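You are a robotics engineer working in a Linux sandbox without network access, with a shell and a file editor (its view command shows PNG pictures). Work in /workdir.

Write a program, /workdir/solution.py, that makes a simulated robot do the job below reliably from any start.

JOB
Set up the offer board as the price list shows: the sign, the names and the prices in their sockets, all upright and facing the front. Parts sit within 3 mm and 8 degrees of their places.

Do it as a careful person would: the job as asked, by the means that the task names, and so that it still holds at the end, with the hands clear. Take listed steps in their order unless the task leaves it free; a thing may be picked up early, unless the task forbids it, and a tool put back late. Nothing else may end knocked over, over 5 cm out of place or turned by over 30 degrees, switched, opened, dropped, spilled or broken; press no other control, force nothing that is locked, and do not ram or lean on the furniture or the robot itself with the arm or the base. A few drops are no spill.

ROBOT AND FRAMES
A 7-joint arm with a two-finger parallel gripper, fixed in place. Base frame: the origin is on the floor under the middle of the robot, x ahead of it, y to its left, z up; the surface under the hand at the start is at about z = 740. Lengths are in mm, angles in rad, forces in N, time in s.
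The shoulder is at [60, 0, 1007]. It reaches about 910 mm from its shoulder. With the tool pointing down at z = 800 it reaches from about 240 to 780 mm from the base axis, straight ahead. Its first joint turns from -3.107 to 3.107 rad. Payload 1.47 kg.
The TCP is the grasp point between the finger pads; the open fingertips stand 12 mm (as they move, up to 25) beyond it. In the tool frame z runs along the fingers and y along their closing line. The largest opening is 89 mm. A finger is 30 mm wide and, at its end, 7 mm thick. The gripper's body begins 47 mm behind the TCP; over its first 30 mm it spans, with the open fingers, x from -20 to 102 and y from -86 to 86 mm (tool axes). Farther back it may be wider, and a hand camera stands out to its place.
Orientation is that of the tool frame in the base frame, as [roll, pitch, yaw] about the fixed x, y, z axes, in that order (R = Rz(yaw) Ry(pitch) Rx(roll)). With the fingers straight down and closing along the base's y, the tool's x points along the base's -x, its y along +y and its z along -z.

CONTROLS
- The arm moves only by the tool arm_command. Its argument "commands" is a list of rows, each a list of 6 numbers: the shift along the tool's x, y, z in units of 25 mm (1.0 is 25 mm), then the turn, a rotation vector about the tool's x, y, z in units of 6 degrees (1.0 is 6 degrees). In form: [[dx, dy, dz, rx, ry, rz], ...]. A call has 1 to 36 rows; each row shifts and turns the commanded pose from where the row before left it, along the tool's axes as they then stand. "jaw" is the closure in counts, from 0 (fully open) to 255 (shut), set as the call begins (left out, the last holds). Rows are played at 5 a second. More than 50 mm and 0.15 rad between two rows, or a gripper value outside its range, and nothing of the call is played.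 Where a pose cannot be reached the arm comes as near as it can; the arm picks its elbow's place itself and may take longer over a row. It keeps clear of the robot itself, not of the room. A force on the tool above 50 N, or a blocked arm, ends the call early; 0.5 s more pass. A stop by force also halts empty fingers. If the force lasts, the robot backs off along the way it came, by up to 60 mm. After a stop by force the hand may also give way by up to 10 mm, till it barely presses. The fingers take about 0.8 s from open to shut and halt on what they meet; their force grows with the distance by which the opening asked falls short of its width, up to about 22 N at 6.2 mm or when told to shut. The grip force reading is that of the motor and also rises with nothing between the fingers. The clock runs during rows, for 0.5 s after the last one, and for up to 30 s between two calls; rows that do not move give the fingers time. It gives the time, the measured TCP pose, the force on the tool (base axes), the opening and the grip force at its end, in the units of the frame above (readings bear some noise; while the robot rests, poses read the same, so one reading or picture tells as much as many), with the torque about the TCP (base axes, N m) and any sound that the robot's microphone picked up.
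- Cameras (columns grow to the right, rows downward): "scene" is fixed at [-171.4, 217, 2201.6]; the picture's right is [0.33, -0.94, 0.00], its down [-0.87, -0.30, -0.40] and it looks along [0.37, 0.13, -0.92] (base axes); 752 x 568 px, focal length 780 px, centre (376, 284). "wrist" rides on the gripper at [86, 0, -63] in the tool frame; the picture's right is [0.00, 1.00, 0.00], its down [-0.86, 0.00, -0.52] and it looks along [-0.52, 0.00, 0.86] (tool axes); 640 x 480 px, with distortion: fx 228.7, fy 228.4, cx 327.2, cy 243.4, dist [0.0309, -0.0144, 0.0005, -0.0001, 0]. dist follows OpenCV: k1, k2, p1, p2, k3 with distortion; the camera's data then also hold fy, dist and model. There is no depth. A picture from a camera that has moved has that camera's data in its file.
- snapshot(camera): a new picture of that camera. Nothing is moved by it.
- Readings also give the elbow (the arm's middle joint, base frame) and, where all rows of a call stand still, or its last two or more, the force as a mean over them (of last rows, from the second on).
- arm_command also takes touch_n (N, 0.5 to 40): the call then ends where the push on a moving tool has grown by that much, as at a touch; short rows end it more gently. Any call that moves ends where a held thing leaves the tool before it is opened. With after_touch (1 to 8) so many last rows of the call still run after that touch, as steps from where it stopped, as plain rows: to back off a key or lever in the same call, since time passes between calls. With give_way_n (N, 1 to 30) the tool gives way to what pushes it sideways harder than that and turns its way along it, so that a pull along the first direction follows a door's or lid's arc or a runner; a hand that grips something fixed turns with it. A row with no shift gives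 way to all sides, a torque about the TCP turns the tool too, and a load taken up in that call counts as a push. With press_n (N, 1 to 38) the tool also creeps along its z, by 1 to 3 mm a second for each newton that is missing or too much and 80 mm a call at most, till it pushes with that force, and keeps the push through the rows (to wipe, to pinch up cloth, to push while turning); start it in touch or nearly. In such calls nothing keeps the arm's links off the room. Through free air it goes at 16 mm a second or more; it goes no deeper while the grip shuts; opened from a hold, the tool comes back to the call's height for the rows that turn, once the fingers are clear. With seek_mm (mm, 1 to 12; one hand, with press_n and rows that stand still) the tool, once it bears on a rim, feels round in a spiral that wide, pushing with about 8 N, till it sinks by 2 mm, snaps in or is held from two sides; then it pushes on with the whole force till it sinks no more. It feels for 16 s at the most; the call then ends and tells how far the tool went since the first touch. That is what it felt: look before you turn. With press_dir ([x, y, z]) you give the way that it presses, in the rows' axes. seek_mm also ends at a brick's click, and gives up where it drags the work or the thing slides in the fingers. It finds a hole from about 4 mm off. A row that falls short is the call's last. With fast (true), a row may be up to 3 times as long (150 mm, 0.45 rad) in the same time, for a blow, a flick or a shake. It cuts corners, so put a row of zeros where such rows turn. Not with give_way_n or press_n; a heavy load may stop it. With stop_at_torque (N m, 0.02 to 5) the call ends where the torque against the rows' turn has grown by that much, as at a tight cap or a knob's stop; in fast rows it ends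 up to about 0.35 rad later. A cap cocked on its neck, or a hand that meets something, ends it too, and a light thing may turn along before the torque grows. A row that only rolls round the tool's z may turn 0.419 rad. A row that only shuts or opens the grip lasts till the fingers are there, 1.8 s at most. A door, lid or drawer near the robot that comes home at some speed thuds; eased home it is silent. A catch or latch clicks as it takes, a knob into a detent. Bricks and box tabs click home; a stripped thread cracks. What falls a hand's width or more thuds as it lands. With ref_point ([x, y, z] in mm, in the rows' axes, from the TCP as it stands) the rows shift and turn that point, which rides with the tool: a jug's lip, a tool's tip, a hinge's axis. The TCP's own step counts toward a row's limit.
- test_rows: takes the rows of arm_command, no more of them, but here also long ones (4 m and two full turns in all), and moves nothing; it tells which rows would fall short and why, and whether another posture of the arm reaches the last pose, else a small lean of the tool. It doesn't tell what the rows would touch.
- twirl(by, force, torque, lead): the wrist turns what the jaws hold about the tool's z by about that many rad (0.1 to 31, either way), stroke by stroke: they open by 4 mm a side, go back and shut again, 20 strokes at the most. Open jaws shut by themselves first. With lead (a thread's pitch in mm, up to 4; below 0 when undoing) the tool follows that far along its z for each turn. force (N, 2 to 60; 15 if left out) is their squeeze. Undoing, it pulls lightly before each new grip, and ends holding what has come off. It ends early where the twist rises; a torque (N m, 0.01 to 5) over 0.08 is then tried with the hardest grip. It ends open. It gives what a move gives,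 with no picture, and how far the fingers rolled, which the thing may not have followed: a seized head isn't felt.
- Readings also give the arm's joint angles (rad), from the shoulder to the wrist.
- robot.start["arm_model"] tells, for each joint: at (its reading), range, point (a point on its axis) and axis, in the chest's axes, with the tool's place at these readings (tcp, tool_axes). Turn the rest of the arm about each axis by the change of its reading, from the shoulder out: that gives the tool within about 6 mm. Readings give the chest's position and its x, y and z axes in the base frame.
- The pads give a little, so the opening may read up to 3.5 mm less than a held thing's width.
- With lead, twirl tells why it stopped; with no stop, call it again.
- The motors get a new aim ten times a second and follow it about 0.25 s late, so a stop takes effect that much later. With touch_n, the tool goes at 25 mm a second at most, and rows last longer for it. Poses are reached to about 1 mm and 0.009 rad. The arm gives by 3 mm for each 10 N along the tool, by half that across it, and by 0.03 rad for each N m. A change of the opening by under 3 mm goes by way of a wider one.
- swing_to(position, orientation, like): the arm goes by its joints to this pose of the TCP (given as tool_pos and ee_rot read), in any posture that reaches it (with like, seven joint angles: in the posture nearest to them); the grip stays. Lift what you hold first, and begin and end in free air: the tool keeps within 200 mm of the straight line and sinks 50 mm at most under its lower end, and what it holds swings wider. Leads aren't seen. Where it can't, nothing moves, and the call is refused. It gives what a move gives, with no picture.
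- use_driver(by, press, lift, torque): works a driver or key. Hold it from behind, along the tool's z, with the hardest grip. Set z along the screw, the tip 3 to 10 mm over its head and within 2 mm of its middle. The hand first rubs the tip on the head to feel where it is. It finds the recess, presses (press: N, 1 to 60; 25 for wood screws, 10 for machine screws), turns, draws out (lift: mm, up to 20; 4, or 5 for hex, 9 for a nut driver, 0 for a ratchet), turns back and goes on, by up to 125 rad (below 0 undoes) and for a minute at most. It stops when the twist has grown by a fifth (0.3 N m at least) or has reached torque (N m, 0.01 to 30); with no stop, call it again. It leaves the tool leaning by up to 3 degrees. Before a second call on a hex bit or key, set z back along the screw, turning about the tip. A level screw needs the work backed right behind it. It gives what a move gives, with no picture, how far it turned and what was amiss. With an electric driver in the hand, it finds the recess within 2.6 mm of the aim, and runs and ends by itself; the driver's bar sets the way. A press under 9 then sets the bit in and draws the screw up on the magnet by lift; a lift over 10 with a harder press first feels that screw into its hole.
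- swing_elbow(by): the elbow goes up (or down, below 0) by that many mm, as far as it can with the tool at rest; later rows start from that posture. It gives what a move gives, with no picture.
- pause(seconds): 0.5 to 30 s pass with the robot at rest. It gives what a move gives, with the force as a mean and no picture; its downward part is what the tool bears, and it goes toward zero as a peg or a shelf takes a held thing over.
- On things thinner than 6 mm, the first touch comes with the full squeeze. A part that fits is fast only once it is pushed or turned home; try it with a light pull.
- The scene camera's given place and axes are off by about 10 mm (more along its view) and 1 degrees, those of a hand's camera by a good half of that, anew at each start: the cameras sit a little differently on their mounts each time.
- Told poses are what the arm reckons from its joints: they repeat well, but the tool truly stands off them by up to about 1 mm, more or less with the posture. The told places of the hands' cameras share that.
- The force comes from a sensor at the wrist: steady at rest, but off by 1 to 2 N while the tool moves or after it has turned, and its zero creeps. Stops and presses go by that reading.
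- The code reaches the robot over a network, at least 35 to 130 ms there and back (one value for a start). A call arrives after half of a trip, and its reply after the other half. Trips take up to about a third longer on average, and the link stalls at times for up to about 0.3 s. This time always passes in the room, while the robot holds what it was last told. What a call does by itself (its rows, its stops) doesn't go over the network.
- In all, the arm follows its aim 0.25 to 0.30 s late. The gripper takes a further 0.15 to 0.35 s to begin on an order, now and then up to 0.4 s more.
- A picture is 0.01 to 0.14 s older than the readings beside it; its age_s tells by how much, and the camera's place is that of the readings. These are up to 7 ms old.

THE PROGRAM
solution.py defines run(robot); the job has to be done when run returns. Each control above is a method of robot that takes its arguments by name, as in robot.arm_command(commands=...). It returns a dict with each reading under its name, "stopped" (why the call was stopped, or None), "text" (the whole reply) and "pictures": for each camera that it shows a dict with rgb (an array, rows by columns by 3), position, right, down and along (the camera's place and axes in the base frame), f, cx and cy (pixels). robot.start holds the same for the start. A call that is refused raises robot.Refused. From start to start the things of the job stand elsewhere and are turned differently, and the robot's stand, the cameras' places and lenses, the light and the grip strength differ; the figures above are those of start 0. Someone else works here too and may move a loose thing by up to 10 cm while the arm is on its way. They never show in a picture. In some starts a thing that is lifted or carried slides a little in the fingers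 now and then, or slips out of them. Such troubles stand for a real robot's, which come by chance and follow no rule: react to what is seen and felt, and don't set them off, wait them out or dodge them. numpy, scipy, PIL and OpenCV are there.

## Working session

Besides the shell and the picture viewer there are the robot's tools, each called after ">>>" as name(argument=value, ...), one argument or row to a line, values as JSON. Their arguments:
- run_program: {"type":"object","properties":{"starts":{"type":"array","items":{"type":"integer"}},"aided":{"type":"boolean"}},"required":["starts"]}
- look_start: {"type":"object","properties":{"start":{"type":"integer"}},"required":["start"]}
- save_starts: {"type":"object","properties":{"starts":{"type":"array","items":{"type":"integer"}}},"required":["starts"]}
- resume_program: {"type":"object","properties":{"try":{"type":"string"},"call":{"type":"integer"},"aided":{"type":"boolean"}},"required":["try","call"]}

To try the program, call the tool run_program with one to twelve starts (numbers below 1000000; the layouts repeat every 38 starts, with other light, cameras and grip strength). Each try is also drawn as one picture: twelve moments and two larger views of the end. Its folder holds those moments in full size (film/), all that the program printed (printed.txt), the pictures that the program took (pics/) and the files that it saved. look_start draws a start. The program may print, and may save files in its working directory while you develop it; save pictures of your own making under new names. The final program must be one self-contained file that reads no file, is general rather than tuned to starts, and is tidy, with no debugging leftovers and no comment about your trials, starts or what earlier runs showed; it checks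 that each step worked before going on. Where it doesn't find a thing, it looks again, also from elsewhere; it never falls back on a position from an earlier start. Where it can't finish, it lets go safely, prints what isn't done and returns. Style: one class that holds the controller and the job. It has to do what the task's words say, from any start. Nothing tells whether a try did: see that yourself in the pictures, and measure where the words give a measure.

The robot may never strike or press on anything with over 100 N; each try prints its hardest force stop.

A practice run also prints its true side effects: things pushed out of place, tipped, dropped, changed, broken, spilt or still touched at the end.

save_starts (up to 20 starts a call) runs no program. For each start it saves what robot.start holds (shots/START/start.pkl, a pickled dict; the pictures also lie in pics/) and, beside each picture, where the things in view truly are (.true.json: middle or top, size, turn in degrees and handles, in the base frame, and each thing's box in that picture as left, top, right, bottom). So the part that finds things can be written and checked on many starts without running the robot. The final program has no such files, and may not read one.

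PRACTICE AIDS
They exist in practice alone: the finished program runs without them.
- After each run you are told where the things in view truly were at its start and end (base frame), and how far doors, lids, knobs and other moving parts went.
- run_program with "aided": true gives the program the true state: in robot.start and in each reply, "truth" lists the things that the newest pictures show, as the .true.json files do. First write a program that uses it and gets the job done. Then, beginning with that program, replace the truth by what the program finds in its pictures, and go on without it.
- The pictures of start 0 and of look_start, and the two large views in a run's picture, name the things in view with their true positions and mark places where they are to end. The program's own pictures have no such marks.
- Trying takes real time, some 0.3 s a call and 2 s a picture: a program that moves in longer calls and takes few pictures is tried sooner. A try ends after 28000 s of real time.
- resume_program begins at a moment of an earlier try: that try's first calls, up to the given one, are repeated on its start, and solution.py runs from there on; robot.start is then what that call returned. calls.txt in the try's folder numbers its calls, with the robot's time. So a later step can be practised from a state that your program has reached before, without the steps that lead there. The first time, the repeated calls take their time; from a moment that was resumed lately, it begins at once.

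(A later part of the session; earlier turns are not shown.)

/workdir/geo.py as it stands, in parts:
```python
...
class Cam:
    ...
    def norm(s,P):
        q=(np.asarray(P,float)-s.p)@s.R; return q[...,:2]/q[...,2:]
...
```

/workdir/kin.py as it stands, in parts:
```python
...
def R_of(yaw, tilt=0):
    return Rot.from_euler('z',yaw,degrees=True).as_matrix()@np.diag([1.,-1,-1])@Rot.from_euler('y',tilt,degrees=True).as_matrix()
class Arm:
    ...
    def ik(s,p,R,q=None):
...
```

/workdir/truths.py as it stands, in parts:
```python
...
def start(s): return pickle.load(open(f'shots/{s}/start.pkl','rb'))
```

View /workdir/tmp/a.png

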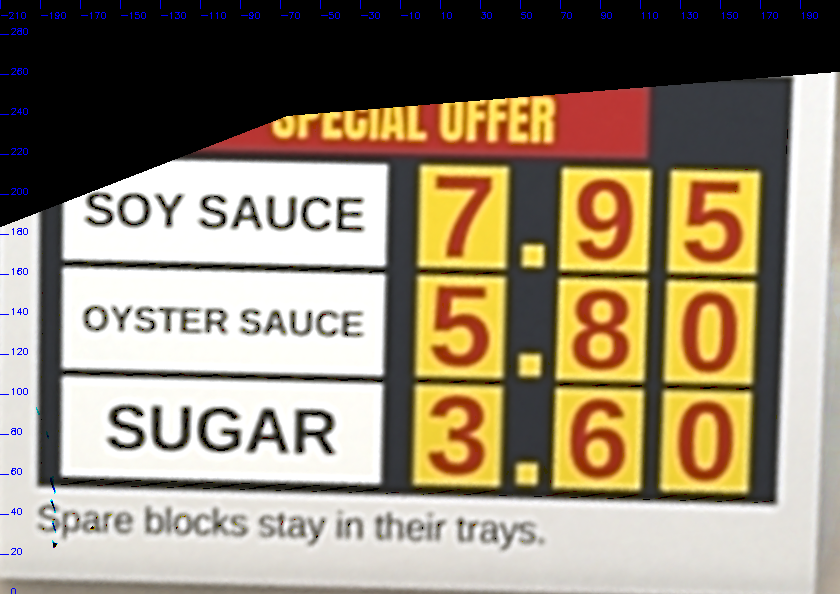

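```bash
cd /workdir; (cat kin.py; cat <<'E'
import pickle, time
def run(robot):
    log=[]; A=Arm(robot.start); T=[robot.start['truth']]
    def look(p,R,tag):
        q,e=A.ik(np.array(p,float),R)
        if e[0]>1: return
        try:
            r=robot.swing_to(position=[float(v) for v in p],orientation=Rot.from_matrix(R).as_euler('xyz').tolist(),like=np.clip(q[0],A.lim[:,0],A.lim[:,1]).tolist())
        except robot.Refused as e:
            print('refused',tag,e); return
        s=robot.snapshot(camera='wrist'); T[0]=s['truth']
        log.append((tag,r,s)); return s
    def pol(r,az,z): return np.array([60+r*np.cos(np.radians(az)),r*np.sin(np.radians(az)),z])
    def aim(c,d,yaw,tilt,beta,tag):
        R=R_of(yaw,tilt); b=np.radians(beta); cam=c-d*R@[-np.sin(b),0,np.cos(b)]; look(cam-R@[86,0,-63],R,tag)
    for az in (-15,25,65): look(pol(440,az,1180),R_of(az,28),'survey')
    def board(): return [t for t in T[0]+robot.start['truth'] if t['name']=='offer board'][0]
    b=board(); c=np.array(b['centre']); az=np.degrees(np.arctan2(c[1],c[0]-60))
    for d in (25,-25): look(pol(500,az+d,1200),R_of(az+d,58),'out')
    for dy,ti,d in ((-85,5,230),(0,32,300),(85,10,215),(150,0,250)):
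        b=board(); aim(np.array(b['centre'])-20*np.array([-np.sin(np.radians(b['yaw'])),np.cos(np.radians(b['yaw'])),0]),d,az+dy,ti,ti,'board')
    P=[t for t in T[0] if 'block' in t['name'] or 'sign' in t['name']]
    P.sort(key=lambda t:np.arctan2(t['centre'][1],t['centre'][0]-60))
    done=[]
    for t in P:
        c=np.array(t['centre'])
        if any(np.linalg.norm(c-d)<120 for d in done): continue
        done.append(c); az=np.degrees(np.arctan2(c[1],c[0]-60)); r=np.hypot(c[0]-60,c[1])
        aim(c,235,az,np.interp(r,[250,600,800],[0,15,35]),np.interp(r,[250,600,800],[20,12,15]),'mid')
    pickle.dump(log,open('log.pkl','wb'))
E
) > solution.py
```

```text
(no output)
```

>>> run_program(
  starts=[13,15,21,28,32,37],
  aided=true,
)

```text
start 13: the program ran to its end; ended at 39 s after 36 calls; force stops 0; side effects: none; picture: runs/006_start13/film.png
truly, at the start (base frame, mm): offer board middle [389.0, 434.0, 798.0], turned -43.0 degrees; offer sign middle [228.0, 681.0, 772.0], turned -45.0 degrees; soy sauce name block middle [156.0, 654.0, 762.0], turned -24.0 degrees; number seven block middle [479.0, 33.0, 758.0], turned -85.0 degrees; number nine block middle [616.0, -53.0, 758.0], turned 155.0 degrees; number five block middle [324.0, 187.0, 758.0], turned -163.0 degrees; oyster sauce name block middle [57.0, 442.0, 749.0], turned 110.0 degrees; number five block middle [258.0, 358.0, 758.0], turned -111.0 degrees; number eight block middle [448.0, 97.0, 758.0], turned -171.0 degrees; number zero block middle [577.0, 105.0, 762.0], turned 66.0 degrees; sugar name block middle [182.0, 403.0, 758.0], turned 148.0 degrees; number three block middle [677.0, 403.0, 758.0], turned -63.0 degrees; number six block middle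 [335.0, 288.0, 758.0], turned 119.0 degrees; number zero block middle [695.0, 108.0, 758.0], turned 164.0 degrees; number two block middle [481.0, 163.0, 762.0], turned -65.0 degrees; number one block middle [569.0, 166.0, 762.0], turned -45.0 degrees
truly, at the end (base frame, mm): offer board middle [389.0, 434.0, 798.0], turned -43.0 degrees; offer sign middle [228.0, 681.0, 772.0], turned -45.0 degrees; soy sauce name block middle [156.0, 654.0, 762.0], turned -24.0 degrees; number seven block middle [479.0, 33.0, 758.0], turned -85.0 degrees; number nine block middle [616.0, -53.0, 758.0], turned 155.0 degrees; number five block middle [324.0, 187.0, 758.0], turned -163.0 degrees; oyster sauce name block middle [57.0, 442.0, 749.0], turned 110.0 degrees; number five block middle [258.0, 358.0, 758.0], turned -111.0 degrees; number eight block middle [448.0, 97.0, 758.0], turned -171.0 degrees; number zero block middle [577.0, 105.0, 762.0], turned 66.0 degrees; sugar name block middle [182.0, 403.0, 758.0], turned 148.0 degrees; number three block middle [677.0, 403.0, 758.0], turned -63.0 degrees; number six block middle [335.0, 288.0, 758.0], turned 119.0 degrees; number zero block middle [695.0, 108.0, 758.0], turned 164.0 degrees; vinegar name block middle [93.0, 588.0, 762.0], turned -51.0 degrees; name tray middle [152.0, 605.0, 746.0], turned -45.0 degrees

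start 15: the program ran to its end; ended at 45 s after 38 calls; force stops 0; side effects: none; picture: runs/006_start15/film.png
truly, at the start (base frame, mm): offer board middle [533.0, -100.0, 798.0], turned -180.0 degrees; offer sign middle [533.0, 231.0, 772.0], turned -91.0 degrees; soy sauce name block middle [365.0, 25.0, 758.0], turned -77.0 degrees; number seven block middle [308.0, -567.0, 758.0], turned -46.0 degrees; number nine block middle [665.0, -295.0, 758.0], turned -177.0 degrees; number five block middle [281.0, -426.0, 758.0], turned -38.0 degrees; oyster sauce name block middle [488.0, 85.0, 758.0], turned 162.0 degrees; number five block middle [288.0, -89.0, 758.0], turned -56.0 degrees; number eight block middle [346.0, -385.0, 762.0], turned -18.0 degrees; number zero block middle [465.0, -393.0, 762.0], turned -127.0 degrees; sugar name block middle [609.0, 49.0, 758.0], turned 175.0 degrees; number three block middle [281.0, -316.0, 758.0], turned 172.0 degrees; number six block middle [315.0, -194.0, 758.0], turned 40.0 degrees; number zero block middle [273.0, -218.0, 758.0], turned 90.0 degrees; name tray middle [425.0, 233.0, 746.0], turned -91.0 degrees; vinegar name block middle [372.0, 263.0, 762.0], turned -97.0 degrees
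truly, at the end (base frame, mm): offer board middle [533.0, -100.0, 798.0], turned -180.0 degrees; offer sign middle [533.0, 231.0, 772.0], turned -91.0 degrees; soy sauce name block middle [365.0, 25.0, 758.0], turned -77.0 degrees; number seven block middle [308.0, -567.0, 758.0], turned -46.0 degrees; number nine block middle [665.0, -295.0, 758.0], turned -177.0 degrees; oyster sauce name block middle [488.0, 85.0, 758.0], turned 162.0 degrees; number five block middle [288.0, -89.0, 758.0], turned -56.0 degrees; sugar name block middle [609.0, 49.0, 758.0], turned 175.0 degrees; number three block middle [281.0, -316.0, 758.0], turned 172.0 degrees; number six block middle [315.0, -194.0, 758.0], turned 40.0 degrees; number zero block middle [273.0, -218.0, 758.0], turned 90.0 degrees; name tray middle [425.0, 233.0, 746.0], turned -91.0 degrees; vinegar name block middle [372.0, 263.0, 762.0], turned -97.0 degrees; price list middle [749.0, 292.0, 873.0], turned -88.0 degrees

start 21: the program ran to its end; ended at 40 s after 36 calls; force stops 0; side effects: none; picture: runs/006_start21/film.png
truly, at the start (base frame, mm): offer board middle [348.0, 547.0, 798.0], turned -49.0 degrees; offer sign middle [185.0, 777.0, 772.0], turned -50.0 degrees; soy sauce name block middle [-8.0, 675.0, 762.0], turned -54.0 degrees; number seven block middle [666.0, 215.0, 758.0], turned -26.0 degrees; number nine block middle [311.0, 283.0, 758.0], turned -5.0 degrees; number five block middle [458.0, 158.0, 758.0], turned 157.0 degrees; oyster sauce name block middle [271.0, 374.0, 758.0], turned 13.0 degrees; number five block middle [183.0, 475.0, 758.0], turned 132.0 degrees; number eight block middle [600.0, 443.0, 758.0], turned 107.0 degrees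; number zero block middle [479.0, 109.0, 758.0], turned 42.0 degrees; sugar name block middle [123.0, 462.0, 758.0], turned 129.0 degrees; number three block middle [539.0, 701.0, 758.0], turned 135.0 degrees; number six block middle [633.0, 501.0, 758.0], turned 126.0 degrees; number zero block middle [628.0, 118.0, 758.0], turned 68.0 degrees; number two block middle [445.0, 269.0, 762.0], turned -65.0 degrees; number one block middle [534.0, 272.0, 762.0], turned -45.0 degrees
truly, at the end (base frame, mm): offer board middle [348.0, 547.0, 798.0], turned -49.0 degrees; offer sign middle [185.0, 777.0, 772.0], turned -50.0 degrees; soy sauce name block middle [-8.0, 675.0, 762.0], turned -54.0 degrees; number seven block middle [666.0, 215.0, 758.0], turned -26.0 degrees; number nine block middle [311.0, 283.0, 758.0], turned -5.0 degrees; number five block middle [458.0, 158.0, 758.0], turned 157.0 degrees; oyster sauce name block middle [271.0, 374.0, 758.0], turned 13.0 degrees; number five block middle [183.0, 475.0, 758.0], turned 132.0 degrees; number eight block middle [600.0, 443.0, 758.0], turned 107.0 degrees; number zero block middle [479.0, 109.0, 758.0], turned 42.0 degrees; sugar name block middle [123.0, 462.0, 758.0], turned 129.0 degrees; number three block middle [539.0, 701.0, 758.0], turned 135.0 degrees; number six block middle [633.0, 501.0, 758.0], turned 126.0 degrees; number zero block middle [628.0, 118.0, 758.0], turned 68.0 degrees; vinegar name block middle [43.0, 696.0, 762.0], turned -56.0 degrees; name tray middle [102.0, 707.0, 746.0], turned -50.0 degrees

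start 28: the program ran to its end; ended at 36 s after 36 calls; force stops 0; side effects: none; picture: runs/006_start28/film.png
truly, at the start (base frame, mm): offer board middle [517.0, 417.0, 798.0], turned 43.0 degrees; offer sign middle [297.0, 607.0, 772.0], turned -52.0 degrees; soy sauce name block middle [83.0, 404.0, 758.0], turned -45.0 degrees; number seven block middle [452.0, 191.0, 758.0], turned -84.0 degrees; number nine block middle [404.0, 109.0, 758.0], turned 48.0 degrees; number five block middle [729.0, 290.0, 758.0], turned 29.0 degrees; oyster sauce name block middle [154.0, 441.0, 762.0], turned -73.0 degrees; number five block middle [307.0, 382.0, 758.0], turned -21.0 degrees; number eight block middle [436.0, 72.0, 758.0], turned -82.0 degrees; number zero block middle [572.0, -36.0, 758.0], turned 11.0 degrees; sugar name block middle [211.0, 564.0, 762.0], turned 128.0 degrees; number three block middle [329.0, 205.0, 758.0], turned 38.0 degrees; number six block middle [703.0, -60.0, 758.0], turned 91.0 degrees; number zero block middle [846.0, 32.0, 758.0], turned 13.0 degrees; vinegar name block middle [152.0, 531.0, 762.0], turned -58.0 degrees; name tray middle [212.0, 540.0, 746.0], turned -52.0 degrees
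truly, at the end (base frame, mm): offer board middle [517.0, 417.0, 798.0], turned 43.0 degrees; offer sign middle [297.0, 607.0, 772.0], turned -52.0 degrees; soy sauce name block middle [83.0, 404.0, 758.0], turned -45.0 degrees; number seven block middle [452.0, 191.0, 758.0], turned -84.0 degrees; number nine block middle [404.0, 109.0, 758.0], turned 48.0 degrees; number five block middle [729.0, 290.0, 758.0], turned 29.0 degrees; oyster sauce name block middle [154.0, 441.0, 762.0], turned -73.0 degrees; number five block middle [307.0, 382.0, 758.0], turned -21.0 degrees; number eight block middle [436.0, 72.0, 758.0], turned -82.0 degrees; number zero block middle [572.0, -36.0, 758.0], turned 11.0 degrees; sugar name block middle [211.0, 564.0, 762.0], turned 128.0 degrees; number three block middle [329.0, 205.0, 758.0], turned 38.0 degrees; number six block middle [703.0, -60.0, 758.0], turned 91.0 degrees; number zero block middle [846.0, 32.0, 758.0], turned 13.0 degrees; vinegar name block middle [152.0, 531.0, 762.0], turned -58.0 degrees; name tray middle [212.0, 540.0, 746.0], turned -52.0 degrees

start 32: the program ran to its end; ended at 44 s after 36 calls; force stops 0; side effects: none; picture: runs/006_start32/film.png
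truly, at the start (base frame, mm): offer board middle [613.0, 150.0, 798.0], turned 169.0 degrees; offer sign middle [542.0, 407.0, 772.0], turned -90.0 degrees; soy sauce name block middle [348.0, 364.0, 762.0], turned 176.0 degrees; number seven block middle [351.0, 218.0, 758.0], turned -30.0 degrees; number nine block middle [638.0, -118.0, 758.0], turned 31.0 degrees; number five block middle [492.0, -416.0, 758.0], turned -12.0 degrees; oyster sauce name block middle [300.0, 186.0, 758.0], turned -95.0 degrees; number five block middle [705.0, -6.0, 758.0], turned 58.0 degrees; number eight block middle [321.0, 66.0, 758.0], turned 89.0 degrees; number zero block middle [468.0, -48.0, 762.0], turned 37.0 degrees; sugar name block middle [620.0, 366.0, 758.0], turned 77.0 degrees; number three block middle [419.0, 58.0, 758.0], turned -71.0 degrees; number six block middle [338.0, 12.0, 758.0], turned -23.0 degrees; number zero block middle [497.0, -172.0, 762.0], turned -106.0 degrees; vinegar name block middle [381.0, 437.0, 762.0], turned -96.0 degrees; name tray middle [434.0, 407.0, 746.0], turned -90.0 degrees
truly, at the end (base frame, mm): offer board middle [613.0, 150.0, 798.0], turned 169.0 degrees; offer sign middle [542.0, 407.0, 772.0], turned -90.0 degrees; soy sauce name block middle [348.0, 364.0, 762.0], turned 176.0 degrees; number seven block middle [351.0, 218.0, 758.0], turned -30.0 degrees; number nine block middle [638.0, -118.0, 758.0], turned 31.0 degrees; number five block middle [492.0, -416.0, 758.0], turned -12.0 degrees; oyster sauce name block middle [300.0, 186.0, 758.0], turned -95.0 degrees; number five block middle [705.0, -6.0, 758.0], turned 58.0 degrees; number eight block middle [321.0, 66.0, 758.0], turned 89.0 degrees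; number zero block middle [468.0, -48.0, 762.0], turned 37.0 degrees; sugar name block middle [620.0, 366.0, 758.0], turned 77.0 degrees; number three block middle [419.0, 58.0, 758.0], turned -71.0 degrees; number six block middle [338.0, 12.0, 758.0], turned -23.0 degrees; number zero block middle [497.0, -172.0, 762.0], turned -106.0 degrees; vinegar name block middle [381.0, 437.0, 762.0], turned -96.0 degrees; name tray middle [434.0, 407.0, 746.0], turned -90.0 degrees

start 37: the program ran to its end; ended at 37 s after 34 calls; force stops 0; side effects: none; picture: runs/006_start37/film.png
truly, at the start (base frame, mm): offer board middle [471.0, 427.0, 798.0], turned -44.0 degrees; offer sign middle [289.0, 677.0, 772.0], turned -42.0 degrees; soy sauce name block middle [355.0, 765.0, 758.0], turned 118.0 degrees; number seven block middle [277.0, 330.0, 758.0], turned -179.0 degrees; number nine block middle [743.0, -48.0, 758.0], turned 105.0 degrees; number five block middle [837.0, 79.0, 758.0], turned -30.0 degrees; oyster sauce name block middle [112.0, 560.0, 762.0], turned -52.0 degrees; number five block middle [466.0, 117.0, 758.0], turned 82.0 degrees; number eight block middle [703.0, 334.0, 758.0], turned -98.0 degrees; number zero block middle [353.0, 252.0, 758.0], turned 76.0 degrees; sugar name block middle [186.0, 630.0, 762.0], turned -43.0 degrees; number three block middle [790.0, 7.0, 758.0], turned 69.0 degrees; number six block middle [404.0, 263.0, 758.0], turned -47.0 degrees; number zero block middle [531.0, 58.0, 758.0], turned -10.0 degrees; name tray middle [216.0, 597.0, 746.0], turned -42.0 degrees; vinegar name block middle [158.0, 578.0, 762.0], turned -48.0 degrees
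truly, at the end (base frame, mm): offer board middle [471.0, 427.0, 798.0], turned -44.0 degrees; offer sign middle [289.0, 677.0, 772.0], turned -42.0 degrees; soy sauce name block middle [355.0, 765.0, 758.0], turned 118.0 degrees; number seven block middle [277.0, 330.0, 758.0], turned -179.0 degrees; number nine block middle [743.0, -48.0, 758.0], turned 105.0 degrees; number five block middle [837.0, 79.0, 758.0], turned -30.0 degrees; oyster sauce name block middle [112.0, 560.0, 762.0], turned -52.0 degrees; number five block middle [466.0, 117.0, 758.0], turned 82.0 degrees; number eight block middle [703.0, 334.0, 758.0], turned -98.0 degrees; number zero block middle [353.0, 252.0, 758.0], turned 76.0 degrees; sugar name block middle [186.0, 630.0, 762.0], turned -43.0 degrees; number three block middle [790.0, 7.0, 758.0], turned 69.0 degrees; number six block middle [404.0, 263.0, 758.0], turned -47.0 degrees; number zero block middle [531.0, 58.0, 758.0], turned -10.0 degrees; vinegar name block middle [158.0, 578.0, 762.0], turned -48.0 degrees; name tray middle [216.0, 597.0, 746.0], turned -42.0 degrees
```

```bash
cd /workdir && ls && wc -l src/*.py *.py
```

```text
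ba0.py
geo.py
job.py
kin.py
mosaic.py
off.py
pics
runs
shots
solution.py
src
start0
t1.py
t2.py
t3.py
t4.py
t5.py
t6.py
t7.py
tmp
truths.py
   33 src/00_head.py
  115 src/10_geo.py
  242 src/20_img.py
   76 src/40_job.py
   27 ba0.py
   35 geo.py
  466 job.py
   28 kin.py
   14 mosaic.py
   26 off.py
   58 solution.py
   24 t1.py
   75 t2.py
   15 t3.py
   18 t4.py
   15 t5.py
   27 t6.py
   29 t7.py
    8 truths.py
 1331 total
```

```bash
cd /workdir && cat src/00_head.py src/10_geo.py src/20_img.py
```

```text
"""Sets up the offer board as the price list shows.

The hand camera is calibrated on the board, reads the list and finds the parts. Each part is then
stood upright if need be, carried to its socket, lined up by sight and set in by touch.
Lengths are in mm. A pose is a 4 x 4 matrix; a thing's own frame has its front towards -y.
"""
import base64
import itertools
from types import SimpleNamespace as Record

import cv2
import numpy as np
from scipy.optimize import least_squares
from scipy.spatial.transform import Rotation

TABLE_Z = 740.0
TRAY_FLOOR, TRAY_RIM = 4.0, 12.0
HALF = {"digit": np.array([13.0, 9, 18]), "name": np.array([44.0, 9, 18]), "sign": np.array([80.0, 7, 28])}
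NAMES = ("SOY SAUCE", "OYSTER SAUCE", "SUGAR", "VINEGAR")
LABELS = {"digit": tuple("0123456789"), "name": NAMES, "sign": ("SPECIAL OFFER",)}

# The board: its steps as (front, back, height), and its sockets as (kind, x, y, rim height, depth),
# row by row from the lowest step, the sign's last.
BOARD_HALF_WIDTH = 130.0
STEPS = ((-101, -43, 15.7), (-43, 15, 47.8), (15, 73, 79.9), (73, 101, 116.0))
SOCKETS = tuple((kind, x, front + 20, top, 7.0) for front, _, top in STEPS[:3]
                for kind, x in (("name", -74), ("digit", 12), ("digit", 64), ("digit", 104))
                ) + (("sign", 0, 87, 116.0, 10.0),)
PEGS = tuple((38, front + 13, top + 3.5) for front, _, top in STEPS[:3])
PLAY, CHAMFER = 0.6, 1.8

X, Y, Z = np.eye(3)
CORNERS = np.array(list(itertools.product((-1.0, 1.0), repeat=3)))


# ---------------------------------------------------------------- geometry

def turn(axis, degrees):
    return Rotation.from_rotvec(np.multiply.outer(np.radians(degrees), axis)).as_matrix()


def pose(position=(0, 0, 0), axes=np.eye(3)):
    position = np.asarray(position, float)
    result = np.zeros(np.broadcast_shapes(position.shape[:-1], axes.shape[:-2]) + (4, 4))
    result[..., :3, :3], result[..., :3, 3], result[..., 3, 3] = axes, position, 1
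    return result


def level_pose(x, y, z, yaw):
    return pose((x, y, z), turn(Z, yaw))


def tool_axes(yaw, tilt):
    """Fingers down and the camera's side towards yaw; tilt raises that side."""
    return turn(Z, yaw) @ np.diag([1.0, -1, -1]) @ turn(Y, tilt)


def apply(frame, points):
    return np.asarray(points, float) @ frame[:3, :3].T + frame[:3, 3]


def shifted(frame, shift):
    return pose(frame[..., :3, 3] + shift, frame[..., :3, :3])


def nudged(frame, step):
    """The frame after a shift and a turn (a rotation vector), both in its own axes."""
    return frame @ pose(step[:3], Rotation.from_rotvec(step[3:6]).as_matrix())


def step_between(start, end):
    relative = np.linalg.inv(start) @ end
    return np.r_[relative[:3, 3], Rotation.from_matrix(relative[:3, :3]).as_rotvec()]


def apart(first, second):
    """Distance in mm and angle in degrees between two poses."""
    step = step_between(first, second)
    return np.linalg.norm(step[:3]), np.degrees(np.linalg.norm(step[3:]))


def heading(vector):
    return np.degrees(np.arctan2(vector[..., 1], vector[..., 0]))


def wrapped(degrees):
    return (degrees + 180) % 360 - 180


def unit(vectors):
    return vectors / (np.linalg.norm(vectors, axis=-1, keepdims=True) + 1e-9)


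def ramp(values, low, high):
    return np.clip((values - low) / (high - low), 0, 1)


def grid(*axes):
    return np.stack(np.meshgrid(*axes, indexing="ij"), -1).reshape(-1, len(axes)).astype(float)


def box(frame, low, high):
    """A box as (pose of its middle, half sizes), from two corners in the given frame."""
    low, high = np.array(low, float), np.array(high, float)
    return frame @ pose((low + high) / 2), abs(high - low) / 2


def box_distance(points, frame, half):
    outside = abs((points - frame[:3, 3]) @ frame[:3, :3]) - half
    return np.linalg.norm(np.maximum(outside, 0), axis=-1) + np.minimum(outside.max(-1), 0)


def box_surface(frame, half, spacing):
    points = grid(*[np.linspace(-h, h, int(np.ceil(2 * h / spacing)) + 1) for h in half])
    return apply(frame, points[(abs(points) > half - 1e-6).any(1)])


def screened(points, eye, boxes, margin=0.0):
    """Which points the boxes hide from the eye."""
    hidden = np.zeros(len(points), bool)
    for frame, half in boxes:
        start = (points - frame[:3, 3]) @ frame[:3, :3]
        way = (eye - points) @ frame[:3, :3] + 1e-9
        first, second = (-half - margin - start) / way, (half + margin - start) / way
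        enter, leave = np.minimum(first, second).max(1), np.maximum(first, second).min(1)
        hidden |= (enter < leave) & (leave > 0) & (enter < 1)
    return hidden


def board_boxes(board):
    return [box(board, (-BOARD_HALF_WIDTH, front, 0), (BOARD_HALF_WIDTH, back, top)) for front, back, top in STEPS]


def fingertip(opening):
    """How far the fingertips stand beyond the TCP: the fingers swing on links 55 mm long."""
    return np.sqrt(55.0 ** 2 - (opening / 2 - 9) ** 2) - 30


def hand_boxes(opening, tool=np.eye(4)):
    """The fingers (first six), then their links, the gripper's body and the camera."""
    tip, inner = fingertip(opening), opening / 2
    finger = (((-15, 0, -13), (15, 7, 0)), ((-15, 0, -38), (15, 13, -13)), ((-15, 0, -52), (15, 19, -38)),
              ((-12, 0, -62), (12, 34, -50)), ((-7, 0, -92), (7, 51 - opening / 9, -60)))
    boxes = [box(tool, (low[0], side * (inner + low[1]), tip + low[2]), (high[0], side * (inner + high[1]), tip + high[2]))
             for low, high in finger for side in (-1, 1)]
    body = (((-26, -51, -90), (28, 51, -47)), ((-38, -49, -150), (38, 49, -90)), ((-40, -55, -185), (40, 40, -150)),
            ((-56, -18, -126), (-26, 18, -80)), ((38, -6, -130), (85, 6, -85)), ((70, -16, -108), (112, 16, -64)))
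    return boxes + [box(tool, low, high) for low, high in body]


# ---------------------------------------------------------------- pictures

def make_view(picture, tool, opening):
    """An undistorted picture with its camera, and its colours measured against the table's wood."""
    lens = np.array([[picture["f"], 0, picture["cx"]], [0, picture.get("fy", picture["f"]), picture["cy"]], [0, 0, 1]])
    size = picture["rgb"].shape[1::-1]
    columns, rows = cv2.initUndistortRectifyMap(lens, np.array(picture["dist"], float), None, lens, size, cv2.CV_32F)
    rgb = cv2.remap(picture["rgb"], columns, rows, cv2.INTER_CUBIC, borderMode=cv2.BORDER_REPLICATE)
    framed = (columns > 2) & (columns < size[0] - 3) & (rows > 2) & (rows < size[1] - 3)
    axes = Rotation.from_matrix(np.array([picture["right"], picture["down"], picture["along"]]).T).as_matrix()
    told = pose(picture["position"], axes)
    return Record(rgb=rgb, lens=lens, framed=framed, valid=framed, told=told, pose=told, tool=tool, opening=opening,
                  wood=wood_colour(rgb))


def wood_colour(rgb):
    """The colour of the brighter brown pixels, or None if there are few."""
    pixels = rgb[::4, ::4].reshape(-1, 3) + 4.0
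    red, blue = np.log(pixels[:, 0] / pixels[:, 1]), np.log(pixels[:, 2] / pixels[:, 1])
    brown = pixels[(red > 0.0) & (red < 0.4) & (blue < -0.12) & (blue > -0.65) & (red - blue > 0.24) & (pixels[:, 1] > 45)]
    if len(brown) < 400:
        return None
    return np.median(brown[brown[:, 1] >= np.percentile(brown[:, 1], 60)], 0)


def colours(view):
    """How far each pixel belongs to each of the colours of the job, from 0 to 1."""
    ratio = np.log((cv2.GaussianBlur(view.rgb, (0, 0), 0.7) + 4.0) / view.wood).astype(np.float32)
    light, red, blue = ratio[..., 1], ratio[..., 0] - ratio[..., 1], ratio[..., 2] - ratio[..., 1]
    lit = ramp(ratio.max(2), -1.1, -0.8)
    grey = ramp(blue - red, 0.12, 0.25) * ramp(red, -0.48, -0.38) * ramp(red, 0.15, 0.05)
    return Record(light=light,
                  yellow=ramp(-blue, 0.25, 0.5) * ramp(red, 0.55, 0.35) * lit,
                  red=ramp(red, 0.3, 0.55) * lit,
                  green=ramp(-red, 0.42, 0.55) * ramp(blue, 0.45, 0.3),
                  blue=ramp(blue, 0.55, 0.7),
                  wood=ramp(np.hypot(red, blue), 0.22, 0.12) * ramp(light, -0.65, -0.45),
                  grey=grey * ramp(light, -0.65, -0.45),
                  white=grey * ramp(light, 0.0, 0.2))


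def project(view, points):
    local = (points - view.pose[:3, 3]) @ view.pose[:3, :3]
    return local[..., :2] / np.maximum(local[..., 2:], 1e-3) * np.diag(view.lens)[:2] + view.lens[:2, 2]


def on_level(view, pixels, z):
    """Where the rays through the pixels meet the height z."""
    rays = np.c_[(np.reshape(pixels, (-1, 2)) - view.lens[:2, 2]) / np.diag(view.lens)[:2], np.ones(np.size(pixels) // 2)]
    rays = rays @ view.pose[:3, :3].T
    return view.pose[:3, 3] + rays * ((z - view.pose[2, 3]) / np.minimum(rays[:, 2], -1e-3))[:, None]


def sample(image, pixels, method=cv2.INTER_LINEAR):
    """The image's values at a list or a table of pixels; 0 outside it."""
    table = np.clip(pixels, -1e4, 1e4).astype(np.float32).reshape(len(pixels), -1, 2)
    if not table.size:
        return np.zeros(pixels.shape[:-1] + image.shape[2:], np.float32)
    values = cv2.remap(np.asarray(image, np.float32), table, None, method)
    return values.reshape(pixels.shape[:-1] + image.shape[2:])


def in_sight(view, points):
    return sample(view.valid, project(view, points)) > 0.99


def cover(view, boxes, margin=0.0):
    """The mask of the pixels that the boxes fill."""
    mask = np.zeros(view.rgb.shape[:2], np.uint8)
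    for frame, half in boxes:
        corners = apply(frame, CORNERS * (half + margin))
        depth = (corners - view.pose[:3, 3]) @ view.pose[:3, 2]
        if (depth > 5).all():
            cv2.fillConvexPoly(mask, cv2.convexHull(np.clip(project(view, corners), -2e4, 2e4).round().astype(np.int32)), 1)
    return mask > 0


def sweep(layers, groups, score, middle, reach, spacing, yaws):
    """Slides and turns groups of points over maps of the table and returns the best (score, x, y, yaw).

    layers(points) gives the maps' values at a table of points. Each group is a list of points in the
    thing's frame; score gets, for each group, the mean of the values under its points.
    """
    pad = int(max(np.hypot(g[:, 0], g[:, 1]).max() for g in groups) / spacing) + 2
    count = 2 * int(reach / spacing) + 1
    steps = (np.arange(count + 2 * pad) - pad - count // 2) * spacing
    plane = np.stack(np.meshgrid(middle[0] + steps, middle[1] + steps, [middle[2]], indexing="ij"), -1)[:, :, 0]
    maps = {z: layers(plane + z * Z) for z in {z for g in groups for z in g[:, 2]}}
    best = (-np.inf, 0, 0, 0)
    for yaw in yaws:
        means = []
        for group in groups:
            cells = np.round(group @ turn(Z, yaw).T[:, :2] / spacing).astype(int) + pad
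            total = np.zeros_like(maps[group[0, 2]][:count, :count])
            for (i, j), z in zip(cells, group[:, 2]):
                total += maps[z][i:i + count, j:j + count]
            means.append(total / len(group))
        scores = score(*means)
        i, j = np.unravel_index(scores.argmax(), scores.shape)
        best = max(best, (scores[i, j], *plane[i + pad, j + pad, :2], yaw))
    return best


def outline(half_x, half_y, z, spacing):
    """Points round a level rectangle."""
    return np.array(
        [(x, side * half_y, z) for side in (-1, 1) for x in np.arange(-half_x + spacing / 2, half_x, spacing)] +
        [(side * half_x, y, z) for side in (-1, 1) for y in np.arange(-half_y + spacing / 2, half_y, spacing)], float)


def match_edges(view, image, edges, reach):
    """Looks across a model's edges for the picture's edges, up to reach pixels away.

    edges holds points, their edge's direction, the way outward and the sign of the change of brightness
    that way (0 for either). Gives for each point the offset in pixels, the contrast, and how the offset
    changes as the point moves.
    """
    pixels = project(view, edges.points)
    along = unit(project(view, edges.points + 0.1 * edges.along) - pixels)
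    across = along[:, ::-1] * (-1, 1)
    across *= np.sign(np.sum(across * (project(view, edges.points + 0.1 * edges.outward) - pixels), 1))[:, None]
    offsets = np.arange(-reach - 1, reach + 1.01, 0.25)
    line = pixels[:, None] + offsets[:, None] * across[:, None]
    profile = sum(sample(image, line + side * along[:, None], cv2.INTER_CUBIC) for side in (-1, 0, 1)) / 3
    change = profile[:, 6:] - profile[:, :-6]
    offsets = offsets[3:-3]
    strength = np.sqrt((change ** 2).mean(2)) * (change.mean(2) * edges.sign[:, None] >= 0)
    peaks = (strength[:, 1:-1] >= strength[:, :-2]) & (strength[:, 1:-1] > strength[:, 2:])
    ranking = strength[:, 1:-1] * peaks * (1 - 0.6 * (offsets[1:-1] / reach) ** 2)
    rows, index = np.arange(len(pixels)), ranking.argmax(1) + 1
    before, peak, after = (strength[rows, index + k] for k in (-1, 0, 1))
    offset = offsets[index] + 0.125 * np.clip((before - after) / (before - 2 * peak + after - 1e-9), -1, 1)
    contrast = peak / (profile[rows, index + 3].mean(1) + 0.03) * (ranking.max(1) > 0)
    slope = np.stack([np.sum((project(view, edges.points + 0.1 * axis) - pixels) * across, 1) for axis in (X, Y, Z)], 1) * 10
    return offset, contrast, slope


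def edge_weights(offset, contrast, reach):
    return ramp(contrast, 0.06, 0.25) / (1 + (offset / max(0.5, reach / 2.5)) ** 2)


def edge_support(offset, contrast):
    return ramp(contrast, 0.05, 0.14) * ramp(abs(offset), 1.2, 0.6)


def twist_slopes(slope, points, frame):
    """From slopes by a point's shift to slopes by a step of the frame that carries the points."""
    return np.c_[slope @ frame[:3, :3], np.cross(points - frame[:3, 3], slope) @ frame[:3, :3]]


def placed_edges(frame, points, along, outward, sign, keep):
    axes = frame[:3, :3].T
    return Record(points=apply(frame, points[keep]), along=along[keep] @ axes, outward=outward[keep] @ axes, sign=sign[keep])


def board_edge_table():
    """Rows of (point, direction, way outward, role, socket or -1, height of its step)."""
    rows = []
    for index, (kind, x, y, top, depth) in enumerate(SOCKETS):
        half = HALF[kind] + PLAY
        for axis, side in itertools.product((0, 1), (-1, 1)):
            outward, along = side * np.eye(3)[axis], np.eye(3)[1 - axis]
            for place in np.linspace(-1, 1, int(half[1 - axis] / 5) + 2) * (half[1 - axis] - 4):
                for role, z in ((0, top - depth), (1, top - CHAMFER)):
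                    rows.append([*((x, y, z) + outward * half[axis] + along * place), *along, *outward, role, index, top])
    for front, back, top in STEPS:
        for side, y in itertools.product((-1, 1), np.arange(front + 6, back - 4, 6)):
            rows.append([side * BOARD_HALF_WIDTH, y, top, *Y, *(side * X), 2, -1, top])
            rows.append([side * BOARD_HALF_WIDTH, y, 0, *Y, *(side * X), 3, -1, 0])
    for side, (_, _, top), x in [(-1, STEPS[0], x) for x in range(-120, 121, 10)] + [(1, STEPS[3], x) for x in range(-120, 121, 10)]:
        rows.append([x, side * STEPS[3][1], top, *X, *(side * Y), 2, -1, top])
        rows.append([x, side * STEPS[3][1], 0, *X, *(side * Y), 3, -1, 0])
    return np.array(rows)


BOARD_EDGES = board_edge_table()


def board_edges(view, board, hiders):
    """The edges of the pale socket floors, as the socket walls cut them off, and the board's outline."""
    points, along, outward = BOARD_EDGES[:, :3], BOARD_EDGES[:, 3:6], BOARD_EDGES[:, 6:9]
    role, socket, top = BOARD_EDGES[:, 9], BOARD_EDGES[:, 10].astype(int), BOARD_EDGES[:, 11]
    eye = view.pose[:3, 3]
    way = apply(np.linalg.inv(board), eye) - points
    keep = np.where((role == 0) | (role == 2), -1, 1) * np.sum(way * outward, 1) > 2
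    middles = np.array([(x, y, rim - depth) for _, x, y, rim, depth in SOCKETS])[socket]
    halves = np.array([HALF[s[0]][:2] + PLAY for s in SOCKETS])[socket]
    other = points + way * ((np.where(role == 0, top, middles[:, 2]) - points[:, 2]) / way[:, 2])[:, None]
    keep &= (role > 1) | (abs(other - middles)[:, :2] < halves).all(1)
    above = apply(board, points + way * ((top + 4 - points[:, 2]) / way[:, 2])[:, None])
    keep &= (role == 3) | ~screened(above, eye, board_boxes(board), 2)
    world = apply(board, points)
    keep &= in_sight(view, world) & ~screened(world, eye, hiders, 3)
    return placed_edges(board, points, along, outward, np.where(role < 2, -1, 1), keep)


def board_pattern(filled):
    """Points that are pale, dark and just off the board, with the given sockets filled."""
    pale, dark = [], []
    for index, (kind, x, y, top, depth) in enumerate(SOCKETS):
        z = top - depth + 2 * HALF[kind][2] if index in filled else top - 4
        pale += [(x + dx, y, z) for dx in np.linspace(-1, 1, int(HALF[kind][0] / 9) + 1) * (HALF[kind][0] - 9)]
    for front, _, top in STEPS[:3]:
        dark += [(x, front + 20, top) for x in (-125, -22, -8, 30, 46, 84, 124)]
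        dark += [(x, front + dy, top) for x in range(-120, 121, 40) for dy in (3, 38)]
    dark += [(x, 87, STEPS[3][2]) for x in (-120, -105, -90, 90, 105, 120)]
    off = [(side * (BOARD_HALF_WIDTH + 8), (front + back) / 2, top) for front, back, top in STEPS for side in (-1, 1)]
    off += [(x, side * 109, STEPS[3 if side > 0 else 0][2]) for x in range(-120, 121, 40) for side in (-1, 1)]
    return [np.array(group, float) for group in (pale, dark, off)]


def board_score(pale, dark, off):
    """Each holds the share in sight and the sums of brightness and of its square."""
    means = [g[..., 1] / (g[..., 0] + 1e-3) for g in (pale, dark, off)]
    spread = sum(g[..., 2] / (g[..., 0] + 1e-3) - m ** 2 for g, m in zip((pale, dark), means))
    contrast = np.minimum(means[0] - means[1], 0.8) + 0.5 * np.minimum(means[2] - means[1], 0.6)
    return contrast / np.sqrt(abs(spread) + 0.05) * ramp(np.minimum(pale[..., 0], dark[..., 0]), 0.3, 0.9)


def shade(view, channels=(0, 1, 2)):
    """The picture on a scale on which blurred edges keep their place."""
    return (view.rgb[..., list(channels)].astype(np.float32) / 255) ** 1.5


def fit_pose(start, views, images, edges_of, spread, reaches):
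    """Fits a thing's pose to the edges in the views. spread tells how far it may be from start, along and
    about its own axes. Gives the pose, the mean support of its edges and their number."""
    frame, stiffness = start, np.diag((0.5 / np.asarray(spread, float)) ** 2)
    for reach in reaches:
        normal, gradient, supports = stiffness.copy(), stiffness @ step_between(frame, start), []
        for view, image in zip(views, images):
            edges = edges_of(view, frame)
            offset, contrast, slope = match_edges(view, image, edges, reach)
            rows, weights = twist_slopes(slope, edges.points, frame), edge_weights(offset, contrast, reach)
            normal += rows.T @ (rows * weights[:, None])
            gradient += rows.T @ (offset * weights)
            supports.append(edge_support(offset, contrast))
        frame = nudged(frame, np.linalg.solve(normal, gradient))
    supports = np.concatenate(supports)
    return frame, supports.sum() / max(len(supports), 1), len(supports)
```

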